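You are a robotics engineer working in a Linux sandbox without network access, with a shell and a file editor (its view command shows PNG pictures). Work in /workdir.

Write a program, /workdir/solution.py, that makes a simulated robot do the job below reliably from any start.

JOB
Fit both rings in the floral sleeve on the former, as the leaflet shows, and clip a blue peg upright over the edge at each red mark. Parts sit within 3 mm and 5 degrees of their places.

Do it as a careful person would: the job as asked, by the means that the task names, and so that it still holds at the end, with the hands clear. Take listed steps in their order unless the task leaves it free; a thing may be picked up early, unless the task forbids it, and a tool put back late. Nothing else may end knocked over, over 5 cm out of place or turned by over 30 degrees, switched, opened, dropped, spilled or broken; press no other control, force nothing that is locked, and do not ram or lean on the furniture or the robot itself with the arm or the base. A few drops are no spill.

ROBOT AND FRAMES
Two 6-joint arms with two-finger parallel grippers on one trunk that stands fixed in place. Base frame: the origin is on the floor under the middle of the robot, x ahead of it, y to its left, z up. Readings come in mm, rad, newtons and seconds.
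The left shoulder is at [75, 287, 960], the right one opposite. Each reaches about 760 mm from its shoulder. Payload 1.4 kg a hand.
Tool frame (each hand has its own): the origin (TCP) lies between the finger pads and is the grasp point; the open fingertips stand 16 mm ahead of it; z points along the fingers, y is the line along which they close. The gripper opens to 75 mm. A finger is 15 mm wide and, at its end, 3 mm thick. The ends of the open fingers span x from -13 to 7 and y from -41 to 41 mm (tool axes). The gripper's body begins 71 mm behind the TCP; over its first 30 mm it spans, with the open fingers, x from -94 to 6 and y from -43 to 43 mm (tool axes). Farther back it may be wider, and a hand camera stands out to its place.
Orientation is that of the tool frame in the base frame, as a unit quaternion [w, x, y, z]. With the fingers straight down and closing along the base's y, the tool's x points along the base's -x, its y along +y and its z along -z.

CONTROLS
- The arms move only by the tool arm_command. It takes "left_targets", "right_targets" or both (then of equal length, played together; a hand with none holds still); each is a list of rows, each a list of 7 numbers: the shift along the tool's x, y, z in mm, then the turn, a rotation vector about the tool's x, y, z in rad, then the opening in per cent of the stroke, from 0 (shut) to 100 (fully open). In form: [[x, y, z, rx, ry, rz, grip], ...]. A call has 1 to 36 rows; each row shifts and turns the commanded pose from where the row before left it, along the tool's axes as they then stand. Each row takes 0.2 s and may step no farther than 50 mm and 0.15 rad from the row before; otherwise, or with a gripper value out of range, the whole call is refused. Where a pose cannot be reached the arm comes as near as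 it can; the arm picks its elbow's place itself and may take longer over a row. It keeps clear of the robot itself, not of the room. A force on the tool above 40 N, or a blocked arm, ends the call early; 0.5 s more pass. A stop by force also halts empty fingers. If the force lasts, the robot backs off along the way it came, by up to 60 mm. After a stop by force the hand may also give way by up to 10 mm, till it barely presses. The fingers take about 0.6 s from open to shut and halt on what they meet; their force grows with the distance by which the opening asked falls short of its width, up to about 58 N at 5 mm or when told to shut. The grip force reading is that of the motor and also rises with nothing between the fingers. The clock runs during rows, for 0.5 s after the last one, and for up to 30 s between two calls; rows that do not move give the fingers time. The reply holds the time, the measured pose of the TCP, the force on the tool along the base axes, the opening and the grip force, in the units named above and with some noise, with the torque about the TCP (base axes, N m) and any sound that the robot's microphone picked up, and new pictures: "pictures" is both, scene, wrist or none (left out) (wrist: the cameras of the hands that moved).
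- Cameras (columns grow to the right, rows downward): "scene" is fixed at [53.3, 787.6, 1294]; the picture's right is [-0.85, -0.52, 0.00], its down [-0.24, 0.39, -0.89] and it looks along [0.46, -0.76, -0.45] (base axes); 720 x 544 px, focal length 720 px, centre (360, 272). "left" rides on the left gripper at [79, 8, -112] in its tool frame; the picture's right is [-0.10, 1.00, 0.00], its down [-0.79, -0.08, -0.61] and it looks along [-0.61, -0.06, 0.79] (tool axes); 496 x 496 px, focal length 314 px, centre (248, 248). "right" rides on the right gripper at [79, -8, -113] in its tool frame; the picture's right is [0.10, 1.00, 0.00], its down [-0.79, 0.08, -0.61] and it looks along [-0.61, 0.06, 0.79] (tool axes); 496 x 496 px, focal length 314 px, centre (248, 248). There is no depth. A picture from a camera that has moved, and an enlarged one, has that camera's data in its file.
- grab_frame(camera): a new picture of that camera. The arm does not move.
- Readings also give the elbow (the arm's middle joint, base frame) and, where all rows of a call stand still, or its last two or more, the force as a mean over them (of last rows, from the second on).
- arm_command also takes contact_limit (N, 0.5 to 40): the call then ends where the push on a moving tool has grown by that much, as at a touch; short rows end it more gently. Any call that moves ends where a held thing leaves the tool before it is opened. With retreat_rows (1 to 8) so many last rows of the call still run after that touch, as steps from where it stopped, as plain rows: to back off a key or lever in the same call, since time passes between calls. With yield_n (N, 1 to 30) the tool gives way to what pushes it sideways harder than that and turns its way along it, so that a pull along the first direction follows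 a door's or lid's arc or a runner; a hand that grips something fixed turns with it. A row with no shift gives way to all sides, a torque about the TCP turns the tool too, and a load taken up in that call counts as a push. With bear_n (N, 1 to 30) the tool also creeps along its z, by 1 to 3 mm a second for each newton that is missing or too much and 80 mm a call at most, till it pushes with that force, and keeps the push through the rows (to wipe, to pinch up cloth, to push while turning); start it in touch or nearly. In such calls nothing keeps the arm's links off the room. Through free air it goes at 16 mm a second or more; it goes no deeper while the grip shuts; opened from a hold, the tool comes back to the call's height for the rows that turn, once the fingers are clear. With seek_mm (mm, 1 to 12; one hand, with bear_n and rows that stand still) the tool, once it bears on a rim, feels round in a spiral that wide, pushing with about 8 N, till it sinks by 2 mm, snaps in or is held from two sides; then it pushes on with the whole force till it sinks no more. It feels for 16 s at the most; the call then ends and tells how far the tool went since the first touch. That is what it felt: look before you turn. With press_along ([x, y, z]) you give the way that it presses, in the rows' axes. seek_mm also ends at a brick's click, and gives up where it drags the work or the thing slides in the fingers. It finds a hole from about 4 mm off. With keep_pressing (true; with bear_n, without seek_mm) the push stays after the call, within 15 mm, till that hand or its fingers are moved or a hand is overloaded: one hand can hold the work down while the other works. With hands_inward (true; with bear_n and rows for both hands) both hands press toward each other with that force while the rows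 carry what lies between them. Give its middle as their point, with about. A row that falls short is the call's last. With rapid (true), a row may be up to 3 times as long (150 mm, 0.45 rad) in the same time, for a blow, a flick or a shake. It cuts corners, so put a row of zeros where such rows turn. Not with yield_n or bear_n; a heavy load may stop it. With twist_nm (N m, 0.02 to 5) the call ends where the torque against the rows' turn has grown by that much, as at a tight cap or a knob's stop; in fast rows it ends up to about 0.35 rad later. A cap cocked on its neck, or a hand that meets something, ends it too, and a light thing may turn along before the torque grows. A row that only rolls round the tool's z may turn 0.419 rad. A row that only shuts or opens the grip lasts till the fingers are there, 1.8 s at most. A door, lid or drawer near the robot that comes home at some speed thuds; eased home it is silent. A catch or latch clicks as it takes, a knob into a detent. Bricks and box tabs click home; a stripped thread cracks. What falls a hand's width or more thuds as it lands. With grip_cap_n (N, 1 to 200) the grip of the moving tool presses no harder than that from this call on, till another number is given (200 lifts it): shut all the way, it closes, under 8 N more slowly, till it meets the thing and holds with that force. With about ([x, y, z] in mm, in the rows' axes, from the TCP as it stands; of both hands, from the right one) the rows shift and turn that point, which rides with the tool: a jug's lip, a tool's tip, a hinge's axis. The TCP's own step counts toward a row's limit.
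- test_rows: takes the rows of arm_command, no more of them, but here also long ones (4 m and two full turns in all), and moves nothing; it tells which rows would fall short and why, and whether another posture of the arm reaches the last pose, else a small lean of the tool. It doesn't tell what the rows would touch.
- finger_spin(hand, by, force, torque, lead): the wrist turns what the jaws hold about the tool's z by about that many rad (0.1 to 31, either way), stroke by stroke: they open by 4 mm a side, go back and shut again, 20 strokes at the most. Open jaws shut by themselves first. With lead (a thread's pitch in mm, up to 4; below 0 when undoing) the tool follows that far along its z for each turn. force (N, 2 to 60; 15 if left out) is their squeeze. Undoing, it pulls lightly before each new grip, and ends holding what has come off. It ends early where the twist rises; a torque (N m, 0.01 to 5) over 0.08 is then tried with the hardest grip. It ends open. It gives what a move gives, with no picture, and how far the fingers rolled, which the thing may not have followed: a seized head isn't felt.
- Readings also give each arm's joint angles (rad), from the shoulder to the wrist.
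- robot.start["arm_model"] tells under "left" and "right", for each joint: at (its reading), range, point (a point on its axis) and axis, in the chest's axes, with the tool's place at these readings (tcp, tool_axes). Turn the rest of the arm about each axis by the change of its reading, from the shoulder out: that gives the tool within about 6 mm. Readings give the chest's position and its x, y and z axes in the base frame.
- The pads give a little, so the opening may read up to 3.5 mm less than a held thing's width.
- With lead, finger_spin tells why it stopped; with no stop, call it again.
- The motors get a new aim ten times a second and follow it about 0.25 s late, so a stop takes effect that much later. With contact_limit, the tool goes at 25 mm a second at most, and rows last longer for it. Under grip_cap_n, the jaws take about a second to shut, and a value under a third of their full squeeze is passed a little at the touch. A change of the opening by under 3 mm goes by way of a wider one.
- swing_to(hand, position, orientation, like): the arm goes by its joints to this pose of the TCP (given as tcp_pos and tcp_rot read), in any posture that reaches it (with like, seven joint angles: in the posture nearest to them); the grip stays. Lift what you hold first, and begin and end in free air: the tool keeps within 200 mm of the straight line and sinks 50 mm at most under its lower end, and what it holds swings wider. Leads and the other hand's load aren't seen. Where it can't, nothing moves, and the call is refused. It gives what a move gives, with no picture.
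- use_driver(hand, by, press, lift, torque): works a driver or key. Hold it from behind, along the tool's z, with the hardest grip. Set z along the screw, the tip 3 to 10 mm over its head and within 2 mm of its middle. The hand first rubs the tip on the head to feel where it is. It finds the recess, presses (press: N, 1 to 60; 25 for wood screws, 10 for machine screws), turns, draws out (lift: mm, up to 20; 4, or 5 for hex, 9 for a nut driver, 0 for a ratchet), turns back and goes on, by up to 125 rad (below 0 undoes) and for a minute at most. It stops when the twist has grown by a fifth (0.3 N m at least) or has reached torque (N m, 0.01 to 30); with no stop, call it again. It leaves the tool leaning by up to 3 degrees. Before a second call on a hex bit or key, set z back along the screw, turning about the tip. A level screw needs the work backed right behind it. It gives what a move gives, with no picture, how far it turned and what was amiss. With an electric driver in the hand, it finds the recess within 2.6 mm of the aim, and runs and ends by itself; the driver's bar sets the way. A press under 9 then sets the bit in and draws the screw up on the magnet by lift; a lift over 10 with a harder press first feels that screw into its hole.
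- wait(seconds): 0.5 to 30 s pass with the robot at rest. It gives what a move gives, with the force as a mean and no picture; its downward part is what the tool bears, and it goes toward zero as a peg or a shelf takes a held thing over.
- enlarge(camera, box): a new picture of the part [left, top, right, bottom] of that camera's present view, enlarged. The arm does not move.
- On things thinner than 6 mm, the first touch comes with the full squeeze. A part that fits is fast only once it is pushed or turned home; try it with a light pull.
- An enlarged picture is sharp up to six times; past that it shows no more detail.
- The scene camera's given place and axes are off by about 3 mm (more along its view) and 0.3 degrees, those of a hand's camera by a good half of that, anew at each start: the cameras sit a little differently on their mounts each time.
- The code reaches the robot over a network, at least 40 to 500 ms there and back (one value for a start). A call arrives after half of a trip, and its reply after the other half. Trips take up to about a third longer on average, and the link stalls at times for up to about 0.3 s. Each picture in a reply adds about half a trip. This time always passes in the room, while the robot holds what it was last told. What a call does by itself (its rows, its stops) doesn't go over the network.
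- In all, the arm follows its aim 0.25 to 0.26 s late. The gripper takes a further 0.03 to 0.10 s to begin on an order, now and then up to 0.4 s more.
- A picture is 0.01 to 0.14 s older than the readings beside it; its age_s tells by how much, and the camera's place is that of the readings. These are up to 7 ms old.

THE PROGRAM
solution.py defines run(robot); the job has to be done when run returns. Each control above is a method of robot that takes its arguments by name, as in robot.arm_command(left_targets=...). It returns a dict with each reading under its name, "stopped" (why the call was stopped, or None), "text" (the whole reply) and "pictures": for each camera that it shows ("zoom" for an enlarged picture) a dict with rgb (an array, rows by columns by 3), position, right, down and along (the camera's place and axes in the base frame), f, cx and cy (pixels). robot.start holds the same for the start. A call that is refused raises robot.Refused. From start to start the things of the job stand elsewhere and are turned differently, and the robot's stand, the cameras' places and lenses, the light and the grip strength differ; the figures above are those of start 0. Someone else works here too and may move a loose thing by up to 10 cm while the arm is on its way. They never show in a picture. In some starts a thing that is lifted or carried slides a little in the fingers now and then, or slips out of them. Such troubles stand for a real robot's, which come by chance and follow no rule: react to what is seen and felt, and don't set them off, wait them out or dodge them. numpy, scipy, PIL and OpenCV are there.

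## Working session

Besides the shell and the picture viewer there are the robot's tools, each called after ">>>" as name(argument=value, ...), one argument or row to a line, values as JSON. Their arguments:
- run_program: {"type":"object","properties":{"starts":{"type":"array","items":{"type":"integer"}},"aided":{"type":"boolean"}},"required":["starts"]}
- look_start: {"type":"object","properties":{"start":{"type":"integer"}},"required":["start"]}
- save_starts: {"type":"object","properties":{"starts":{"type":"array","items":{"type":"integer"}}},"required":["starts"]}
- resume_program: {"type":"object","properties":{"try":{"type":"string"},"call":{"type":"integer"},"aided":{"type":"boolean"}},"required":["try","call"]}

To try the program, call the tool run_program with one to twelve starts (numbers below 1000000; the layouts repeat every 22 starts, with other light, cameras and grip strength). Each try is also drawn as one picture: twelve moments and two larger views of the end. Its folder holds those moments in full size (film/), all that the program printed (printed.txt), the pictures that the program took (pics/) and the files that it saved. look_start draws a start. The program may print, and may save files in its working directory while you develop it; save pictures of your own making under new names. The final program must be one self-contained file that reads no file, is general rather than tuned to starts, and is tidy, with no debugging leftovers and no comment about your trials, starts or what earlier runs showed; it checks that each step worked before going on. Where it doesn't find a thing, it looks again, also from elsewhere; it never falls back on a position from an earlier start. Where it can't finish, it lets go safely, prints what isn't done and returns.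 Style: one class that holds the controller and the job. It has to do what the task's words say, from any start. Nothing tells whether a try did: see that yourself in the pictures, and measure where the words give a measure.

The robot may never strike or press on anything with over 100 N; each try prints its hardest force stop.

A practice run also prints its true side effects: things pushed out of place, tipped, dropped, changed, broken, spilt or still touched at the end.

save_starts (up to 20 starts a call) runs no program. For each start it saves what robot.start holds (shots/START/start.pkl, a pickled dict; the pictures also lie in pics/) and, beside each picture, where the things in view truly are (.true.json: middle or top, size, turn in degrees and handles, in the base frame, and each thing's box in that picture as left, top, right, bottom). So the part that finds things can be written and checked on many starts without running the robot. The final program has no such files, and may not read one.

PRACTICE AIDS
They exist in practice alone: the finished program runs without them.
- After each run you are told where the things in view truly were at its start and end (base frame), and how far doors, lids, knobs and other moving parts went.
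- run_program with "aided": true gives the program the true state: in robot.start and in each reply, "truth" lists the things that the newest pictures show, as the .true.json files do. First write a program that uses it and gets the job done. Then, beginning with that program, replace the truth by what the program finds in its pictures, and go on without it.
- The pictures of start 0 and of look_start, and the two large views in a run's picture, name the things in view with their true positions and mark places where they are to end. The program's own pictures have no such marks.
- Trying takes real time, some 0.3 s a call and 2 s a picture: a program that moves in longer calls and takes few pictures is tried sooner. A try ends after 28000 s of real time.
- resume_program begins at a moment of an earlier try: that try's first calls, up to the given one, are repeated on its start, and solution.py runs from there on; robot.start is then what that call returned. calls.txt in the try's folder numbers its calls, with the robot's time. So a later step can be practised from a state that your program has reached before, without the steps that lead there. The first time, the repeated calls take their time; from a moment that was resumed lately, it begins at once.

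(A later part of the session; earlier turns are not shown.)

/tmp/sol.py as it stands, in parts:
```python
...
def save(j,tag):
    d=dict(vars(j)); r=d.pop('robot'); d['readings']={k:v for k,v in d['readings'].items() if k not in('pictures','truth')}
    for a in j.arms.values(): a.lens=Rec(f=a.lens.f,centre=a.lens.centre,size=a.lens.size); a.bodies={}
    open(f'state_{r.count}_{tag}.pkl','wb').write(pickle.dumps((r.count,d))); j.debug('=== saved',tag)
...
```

View /workdir/runs/057_start207/film.png

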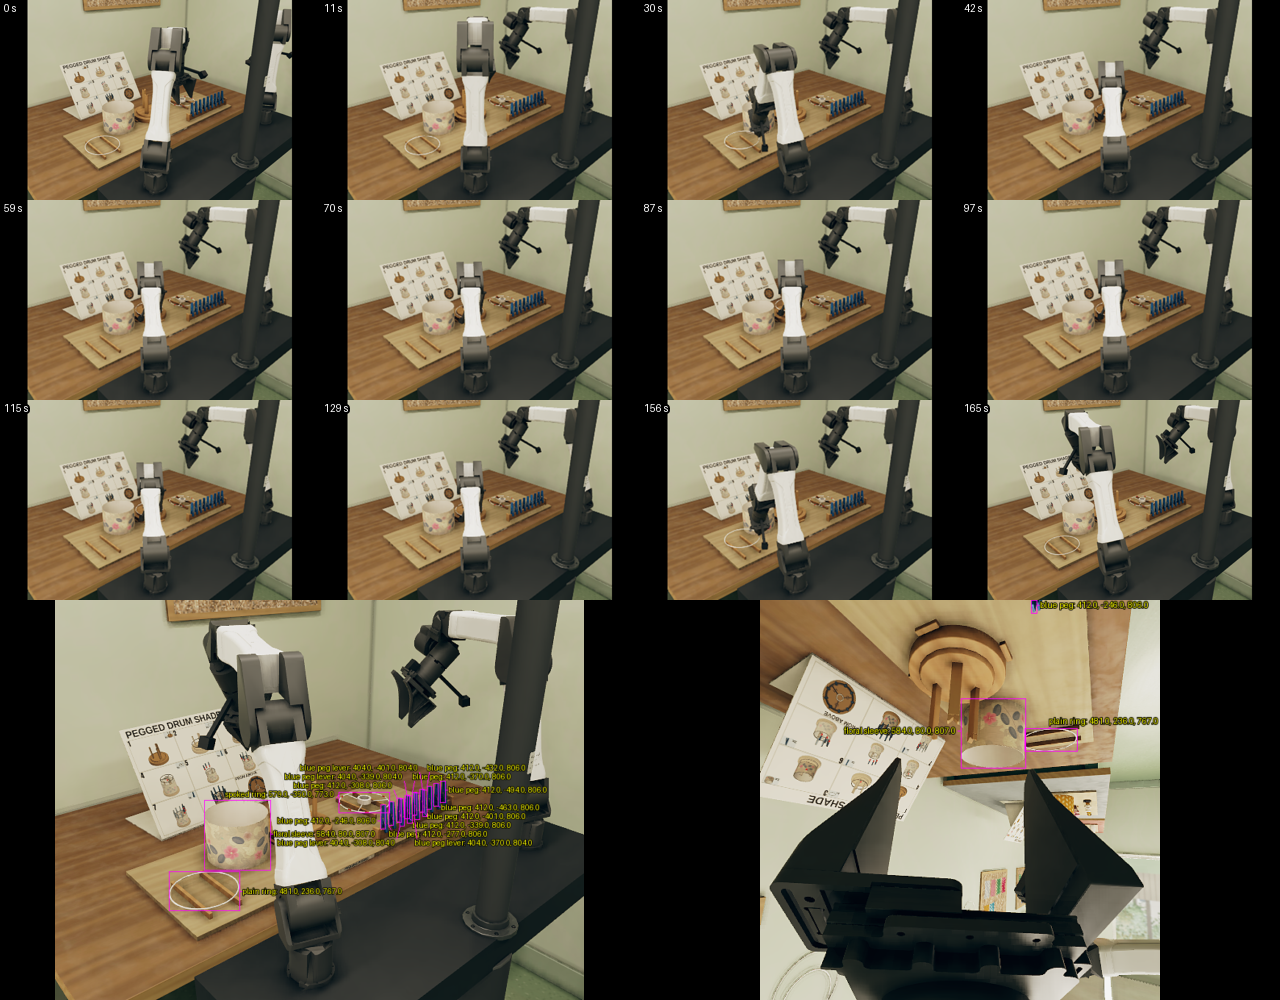

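```bash
cd /workdir && sed -n '/def hold(/,/def fit_sleeve/p' final_v1.py; ls runs/057_start207/pics | grep png | head -40 | tr '\n' ' '; cut -c1-150 runs/057_start207/calls.txt | sed -n 10,50p
```

```text
    def hold(self, hand, name, load, slack, slide, origin):
        """Records what the hand now holds (given in the tool's frame), how far it may slide, and where it came from."""
        arm = self.arms[hand]
        del self.world[name]
        lever = carry(load.pose[:3, 3] - CORNER)
        arm.held, arm.load, load.slack, load.slide = name, load, slack, lever @ slide @ lever.T
        arm.origin, arm.held_width = origin, self.width(hand)
        self.unsure_hold(hand, 1.2, 2.5)

    def unsure_hold(self, hand, shift, turn_deg):
        """Allows for the held thing having slid or turned between the finger tips."""
        load = self.arms[hand].load
        lever = carry(load.pose[:3, 3] - CORNER)
        load.doubt = lever @ doubt(shift, turn_deg) @ lever.T

    def take(self, hand, name, grasp, opening, widths):
        """Comes down on a thing from above, looks whether all is still in its place, and shuts the fingers on it."""
        self.arms[hand].grip = 100 * opening / STROKE
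        before = self.world[name].pose
        self.travel(hand, raised(grasp, 55))
        for height in (22, 0):
            self.look(hand)
            item = self.world[name]
            if not found(item, 0.62) or np.linalg.norm(item.pose[:3, 3] - before[:3, 3]) > 8:
                raise Trouble(f'the {NAMES[name]} has moved')
            if 'sleeve' in self.world and self.world['sleeve'].seen > 60 and not found(self.world['sleeve'], 0.4):
                raise Trouble('the sleeve has moved')
            goal = pose(item.pose[:3, 3] - before[:3, 3]) @ grasp
            if height:
                self.go(hand, raised(goal, height), pace=20)
        axes = tool_axes(bearing(goal[:3, 1]) - np.pi / 2, 0)
        self.settle(hand, raised(goal, 18), spread([2, 1.5, 6], 2), CORNER, axes)
        self.descend(hand, goal, spread([2, 1.5, 1.2], 1.5), axes)
        self.set_grip(hand, 0)
        self.check_grip(hand, name, *widths)
        tool = self.tool(hand)
        sideways = ((apply(tool, CORNER) - apply(goal, CORNER)) @ tool[:3, 1]) * tool[:3, 1]
        self.hold(hand, name, reframed(moved(item, pose(sideways) @ item.pose), inv(tool)), doubt(0.3, 0.3), doubt(3.5, 6), tool)

    def let_go(self, hand, opening):
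        """Opens the fingers so wide; a hand that stands over the sleeve's edge holds the sleeve down meanwhile."""
        arm = self.arms[hand]
        self.world[arm.held], arm.held, arm.load = self.carried(hand), None, None
        if self.pressing:
            self.bear_down(HOLD_FORCE, hand, opening)
        else:
            self.set_grip(hand, opening)

    def watch(self, hand, point, size, own=True):
        """Looks at what the hand holds with the other hand's camera, and with its own where asked or needed."""
        seen = False
        for eye in (hand, other(hand)) if own else (other(hand), hand):
            if eye != hand or not seen:
                self.look(eye, *((None, None) if eye == hand else (point, size)))
                seen |= found(self.arms[hand].load, 0.55, 15)
        if not seen:
            raise Trouble(f'the {NAMES.get(self.arms[hand].held, "peg")} is not seen in the fingers')

    def carrying_tilt(self, hand, radius, height, depth):
        """The least tilt of a pinch on a round edge that can be brought to that height on the former, and its heading."""
        headings = bearing(-self.shoulder(hand)) - np.array([35, 30, 25, 20]) * DEG
        body, former = hand_body(9, self.arms[hand].mount), self.world['former']
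        body, posts = thing(body, np.eye(4)), thing(former.solids[2:], former.pose)
        for tilt, heading in product(np.arange(30, 80, 2) * DEG, headings):
            tool = rim_pinch(radius, height, depth, heading, tilt)
            if self.reach(hand, tool) > 22 and gap(moved(body, tool), posts) > 7:
                return tilt, heading
        return 80 * DEG, headings[0]

    def rim_grasp(self, hand, name, radius, height, depth, tilts):
        """A pinch on a round thing's edge that is within reach and clear of its neighbours."""
        place = self.world[name].pose
        toward = bearing(place[:3, 3] - self.shoulder(hand)) - yaw_of(place)
        best = None
        for tilt in np.arange(min(tilts), tilts[1] + 1e-3, 3 * DEG):
            for aside in np.array([-12, -24, 0, -36, 12, -48, -60, -72]) * DEG:
                grasp = place @ rim_pinch(radius, height, depth, toward + aside, tilt)
                sunk = max(-apply(grasp, CORNER)[2], 0)
                grasp = raised(grasp, sunk)
                if self.reach(hand, grasp, raised(grasp, 55)) > 9:
                    room = min(self.clearance(hand, raised(grasp, 2 * (sunk > 0)), 22, name), 6)
                    if best is None or room > best[0] + 0.5:
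                        best = room, grasp
            if best and best[0] >= 6:
                break
        if best is None or best[0] < 0.5:
            raise Trouble(f'the {NAMES[name]} cannot be reached')
        return best[1]

    def line_up(self, hand, goal, within, point, size):
        """Watches the held ring or sleeve and corrects the hand, till it stands at the pose that goal gives."""
        arm = self.arms[hand]
        for attempt in range(7):
            self.settle(hand, goal(), 0.75 * within, arm.load.pose[:3, 3])
            self.watch(hand, point, size, own=attempt % 3 == 0)
            error = offset(goal() @ arm.load.pose, self.carried(hand).pose)
            if (np.abs(error) < within * (1 + attempt / 8)).all():
                return
        raise Trouble(f'the {NAMES[arm.held]} does not line up')

    def lower_round(self, hand, heading, height):
        """Carries the held ring or sleeve over the former's posts and down round them, nearly to that height.

        Returns the function that gives the tool's pose for a height of the part.
        """
        arm = self.arms[hand]

        def stage(z):
            load, middle = self.carried(hand).pose, self.world['former'].pose[:3, 3] + Z * z
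            tool = pose(middle, turn(np.cross(load[:3, 2], Z)) @ load[:3, :3]) @ inv(arm.load.pose)
            tool = about(middle, Z * wrap(heading + np.pi / 2 - bearing(tool[:3, 1]))) @ tool
            return self.leaned(hand, tool, middle, np.interp(z - height, (0, 40), (8, 20)))

        above = POST_TOP + 35
        start = self.carried(hand).pose[:3, 3]
        self.rise(hand, 25)
        self.go(hand, self.leaned(hand, raised(self.tool(hand), above - start[2] - 25), start + Z * above), stage(above))
        self.unsure_hold(hand, 1.5, 5)
        self.watch(hand, Z * 150, 420)
        self.go(hand, stage(above - 15), stage(100), stage(height + 12), pace=25)
        self.watch(hand, Z * 60, 260)
        return stage

    def set_down(self, hand, stage, height, within, point, size):
        """Lines the held part up at that height and lowers it home.

        Where it lands on an edge, it is slid off it, or else lifted and lowered anew.
        """
        arm = self.arms[hand]
        home = HOME[arm.held]
        allowance = -1.7 * self.outward(hand, np.eye(4))    # the hand strays outward as it sinks
        for attempt in range(4):
            if attempt:
                self.rise(hand, height + 3 - self.carried(hand).pose[2, 3], pace=6)
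            self.line_up(hand, lambda: pose(allowance) @ stage(height), within, point, size)
            self.rise(hand, home - 3.5 - self.carried(hand).pose[2, 3], pace=4)
            for slide in (True, False):
                self.watch(hand, point, size, own=False)
                error = offset(stage(home) @ arm.load.pose, self.carried(hand).pose)
                if np.hypot(*error[:2]) < 2.2 + 0.2 * attempt and error[2] > -2.2 - 0.2 * attempt:
                    return
                if slide:
                    allowance = allowance + np.clip(error[:3], -3, 3) * [0.5, 0.5, 0]
                    self.settle(hand, stage(home - 1), spread([1, 1, 2.5], [1.5, 1.5, 4]), arm.load.pose[:3, 3], tries=2)

    # ------------------------------------------------------------ the rings and the sleeve

    def in_place(self, name, shift=2.6, lean=2.5):
        """Whether the last look found that part at its place on the former."""
        item = self.world[name]
        error = item.pose[:3, 3] + item.pose[:3, 2] * SLEEVE_HEIGHT / 2 * (name == 'sleeve')
        error = error - self.world['former'].pose[:3, 3] - Z * (HOME[name] + SLEEVE_HEIGHT / 2 * (name == 'sleeve'))
        return found(item, 0.55) and np.linalg.norm(error) < shift and lean_of(item.pose) < lean * DEG

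    def confirm(self, hand, name, point, size):
        """Looks whether a part that was let go has come to its place."""
        for _ in range(2):
            self.look(hand, point, size)
            if self.in_place(name):
                return self.fitted.add(name)
        raise Trouble(f'the {NAMES[name]} is not in its place')

    def fit_plain_ring(self):
        """Drops the plain ring round the former's step."""
        hand = 'left'
        tilt, heading = self.carrying_tilt(hand, RING, STEP_TOP + 7, 5)
        self.travel('right', self.vantage('right', Z * 80, 28 * DEG, 420))
        self.look('right')
        if self.arms[hand].held is None:
            self.locate(hand, 'sleeve')
            self.locate(hand, 'plain')
            if self.in_place('plain'):
                return self.fitted.add('plain')
            self.take(hand, 'plain', self.rim_grasp(hand, 'plain', RING, 0, 5, (tilt, 58 * DEG)), 22, (0.8, 4))
        stage = self.lower_round(hand, heading, STEP_TOP + 7.5)
        self.line_up(hand, lambda: stage(STEP_TOP + 7.5), spread([1, 1, 2], [0.9, 0.9, 5]), Z * 60, 260)
        self.let_go(hand, 9)
        self.world['plain'] = moved(self.world['plain'], raised(self.world['former'].pose, HOME['plain'] + 1),
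                                    doubt([1, 1, 2], [1.5, 1.5, 0]))
        self.go(hand, self.leaned(hand, raised(self.tool(hand), 140), self.tool(hand)[:3, 3] + Z * 140), pace=30)
        self.confirm('right', 'plain', Z * 30, 220)

    def fit_sleeve(self):
000_left.png 000_right.png 000_scene.png 003_left.png 007_right.png 010_left.png 014_right.png 017_left.png 021_left.png 025_left.png 028_left.png 035_left.png 036_zoom.png 040_left.png 041_zoom.png 048_left.png 049_zoom.png 057_zoom.png 065_zoom.png 073_left.png 074_zoom.png 079_zoom.png 087_zoom.png 095_left.png 096_zoom.png 101_right.png 106_left.png 107_zoom.png 111_left.png 112_zoom.png 118_left.png 119_zoom.png 127_zoom.png 135_zoom.png 143_left.png 144_zoom.png 152_zoom.png 160_zoom.png 168_left.png 169_zoom.png 10 11.3 s arm_command
11 12.4 s wait
12 12.5 s grab_frame
13 14.9 s arm_command
14 16.0 s wait
15 16.0 s grab_frame
16 18.7 s arm_command
17 19.7 s wait
18 19.8 s grab_frame
19 23.0 s arm_command
20 24.0 s wait
21 24.1 s grab_frame
22 25.3 s arm_command
23 26.3 s wait
24 26.4 s grab_frame
25 27.7 s arm_command
26 28.6 s arm_command
27 29.8 s arm_command
28 33.0 s arm_command
29 34.1 s wait
30 34.1 s grab_frame
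31 34.5 s enlarge
32 36.2 s arm_command
33 37.3 s wait
34 37.3 s grab_frame
35 37.6 s enlarge
36 38.8 s arm_command
37 39.7 s arm_command
38 40.4 s arm_command
39 41.2 s arm_command
40 42.2 s wait
41 42.3 s grab_frame
42 42.6 s enlarge
43 43.5 s arm_command
44 44.5 s arm_command
45 45.4 s arm_command
46 46.4 s arm_command
47 47.4 s arm_command
48 48.4 s wait
49 48.5 s enlarge
50 49.7 s arm_command
```

```bash
cd /workdir && python3 - <<'E'
from PIL import Image
d='runs/057_start207/pics/'
n=['035_left','036_zoom','040_left','041_zoom','049_zoom','057_zoom','065_zoom','074_zoom','096_zoom','106_left','107_zoom','160_zoom']
W=Image.new('RGB',(4*450,3*450))
for i,f in enumerate(n): W.paste(Image.open(d+f+'.png').convert('RGB').resize((450,450)).rotate(180),(i%4*450,i//4*450))
W.save('m207.png')
E
grep -n -A32 "    def look(" final_v1.py; grep -n -A24 "    def settle(" final_v1.py; grep -n -A14 "    def leaned(" final_v1.py
```

```text
1147:    def look(self, hand, point=None, size=None, view=None, holders=HANDS):
1148-        """Takes a picture and learns from it where the hand, the things and the loads of the holders truly are."""
1149-        arm = self.arms[hand]
1150-        view, expected, result = view or self.snap(hand, point, size), self.camera(hand), None
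1151-        for stray, slack in ((1, 1), (9, 50)):
1152-            camera = moved(expected, expected.pose, expected.doubt * stray)
1153-            things = {name: moved(item, item.pose, item.doubt + item.slack * slack) for name, item in self.world.items()}
1154-            trial = self.match(hand, view, camera, things)
1155-            if result is None or trial.score > result.score + 0.08:
1156-                result, prior = trial, camera
1157-            if result.score > 0.6:
1158-                break
1159-        result.view, result.good = view, result.score > 0.42
1160-        if result.good:
1161-            self.learn(hand, result.camera.pose @ inv(arm.mount), result.camera.pose[:3, 3], *evidence(prior, result.camera))
1162-        for name, item in result.things.items():
1163-            if result.good and found(item, 0.55):
1164-                self.world[name] = item
1165-            else:
1166-                self.world[name].seen, self.world[name].share = item.seen, item.share * result.good
1167-        result.camera.doubt = np.zeros((6, 6))
1168-        result.camera.screens = result.camera.screens[:1]
1169-        for holder in holders:
1170-            if self.arms[holder].held is not None and (result.good or holder == hand):
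1171-                self.track(holder, hand, result)
1172-        return result
1173-
1174-    def track(self, holder, hand, result):
1175-        """Finds what a hand holds in a picture, and shares out the news between the hand's pose and its hold."""
1176-        arm = self.arms[holder]
1177-        load = self.carried(holder)
1178-        place, stray = self.tool(hand) @ arm.mount, 0
1179-        if holder != hand:
1067:    def settle(self, hand, goal, within, point=(0, 0, 0), axes=np.eye(3), tries=5):
1068-        """Brings a point of the tool to its goal by small moves; within is a spread along the axes.
1069-
1070-        The shoulder's lift is the roughest joint, so it is left still where the others can do the work.
1071-        Returns whether the point has come near its goal.
1072-        """
1073-        arm = self.arms[hand]
1074-        scale, sag = np.kron(np.eye(2), axes.T) / within[:, None], arm.sag
1075-
1076-        def error_after(change):
1077-            tool = self.truly(hand, self.posture(hand, arm.q + change, np.clip(arm.play + change / PLAY, -1, 1)))
1078-            return scale @ offset(goal @ pose(point), tool @ pose(point))
1079-
1080-        for attempt in range(tries + 1):
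1081-            change = np.zeros(6)
1082-            error = error_after(change)
1083-            if np.abs(error).max() < 1 or attempt == tries:
1084-                near = np.abs(error).max() < 1.5
1085-                arm.sag = arm.sag if near else sag
1086-                return near
1087-            rates = scale @ carry(self.tool(hand)[:3, :3] @ point) @ self.posture(hand, arm.q).jacobian
1088-            options = []
1089-            for lift in (0, 1):
1090-                a = rates * [1, lift, 1, 1, 1, 1]
1091-                gain = np.linalg.solve(a.T @ a + np.eye(6) / 0.1 ** 2, a.T)
907:    def leaned(self, hand, goal, pivot, spare=20.0):
908-        """The goal, with the fingers tipped up about the pivot till the arm has that reach to spare.
909-
910-        An arm that is nearly stretched out sways for seconds after a move.
911-        """
912-        options = []
913-        for extra in np.arange(0, 20, 1.0) * DEG:
914-            option = about(pivot, -goal[:3, 1] * extra) @ goal
915-            options.append((self.reach(hand, option), option))
916-            if options[-1][0] > spare:
917-                break
918-        return max(options, key=lambda option: option[0])[1]
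919-
920-    def clearance(self, hand, tool, width, *touched):
921-        """How near the hand and its load come there to the table and to what they are not meant to touch."""
```

View /workdir/m207.png

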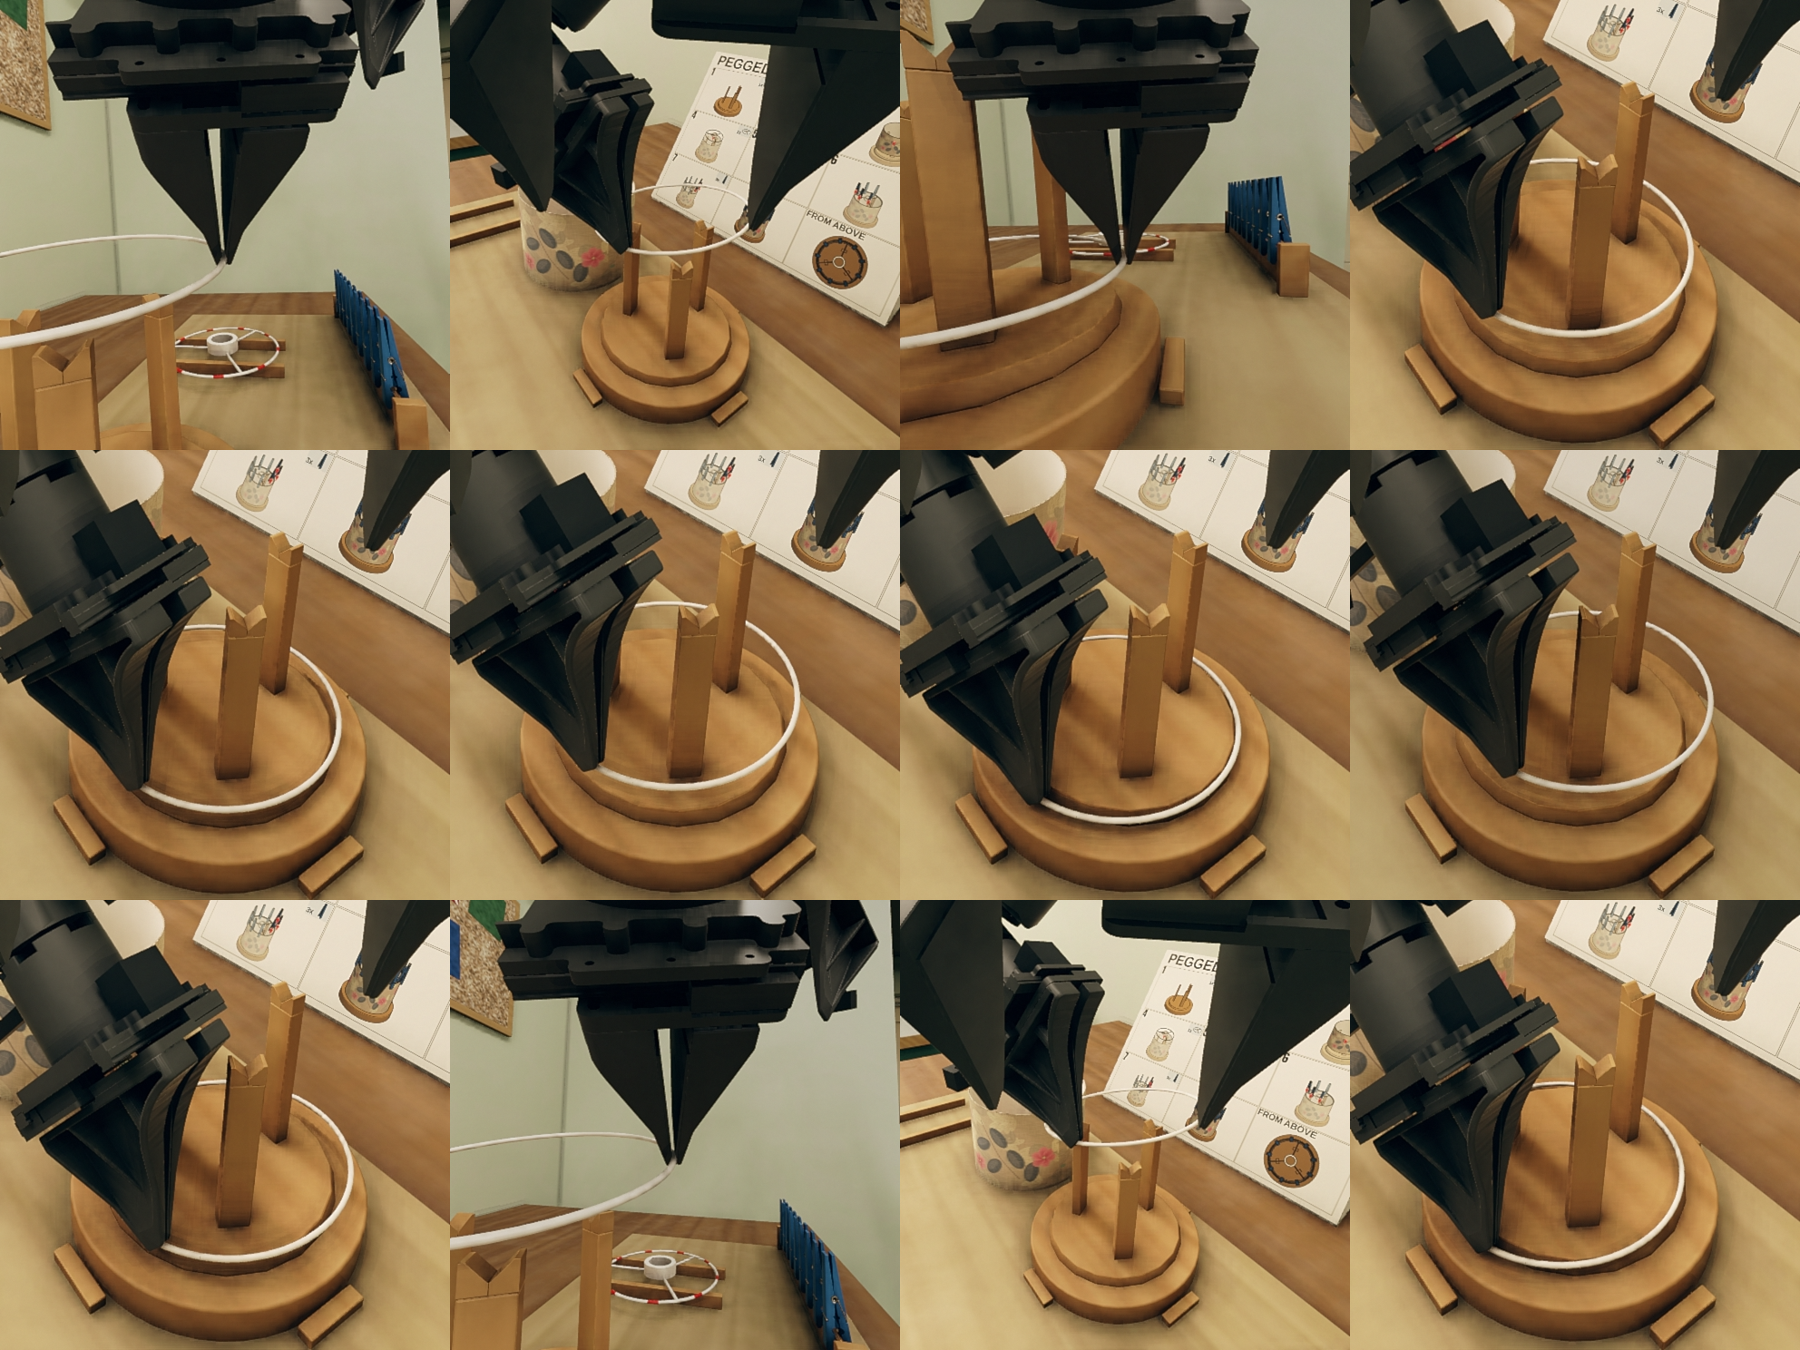

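```bash
cd /workdir && cp cand_v2.py solution.py && python3 -c "import solution" && grep -c -i "truth\|debug\|Forced" solution.py; tail -4 solution.py
```

```text
0


def run(robot):
    Job(robot).run()
```

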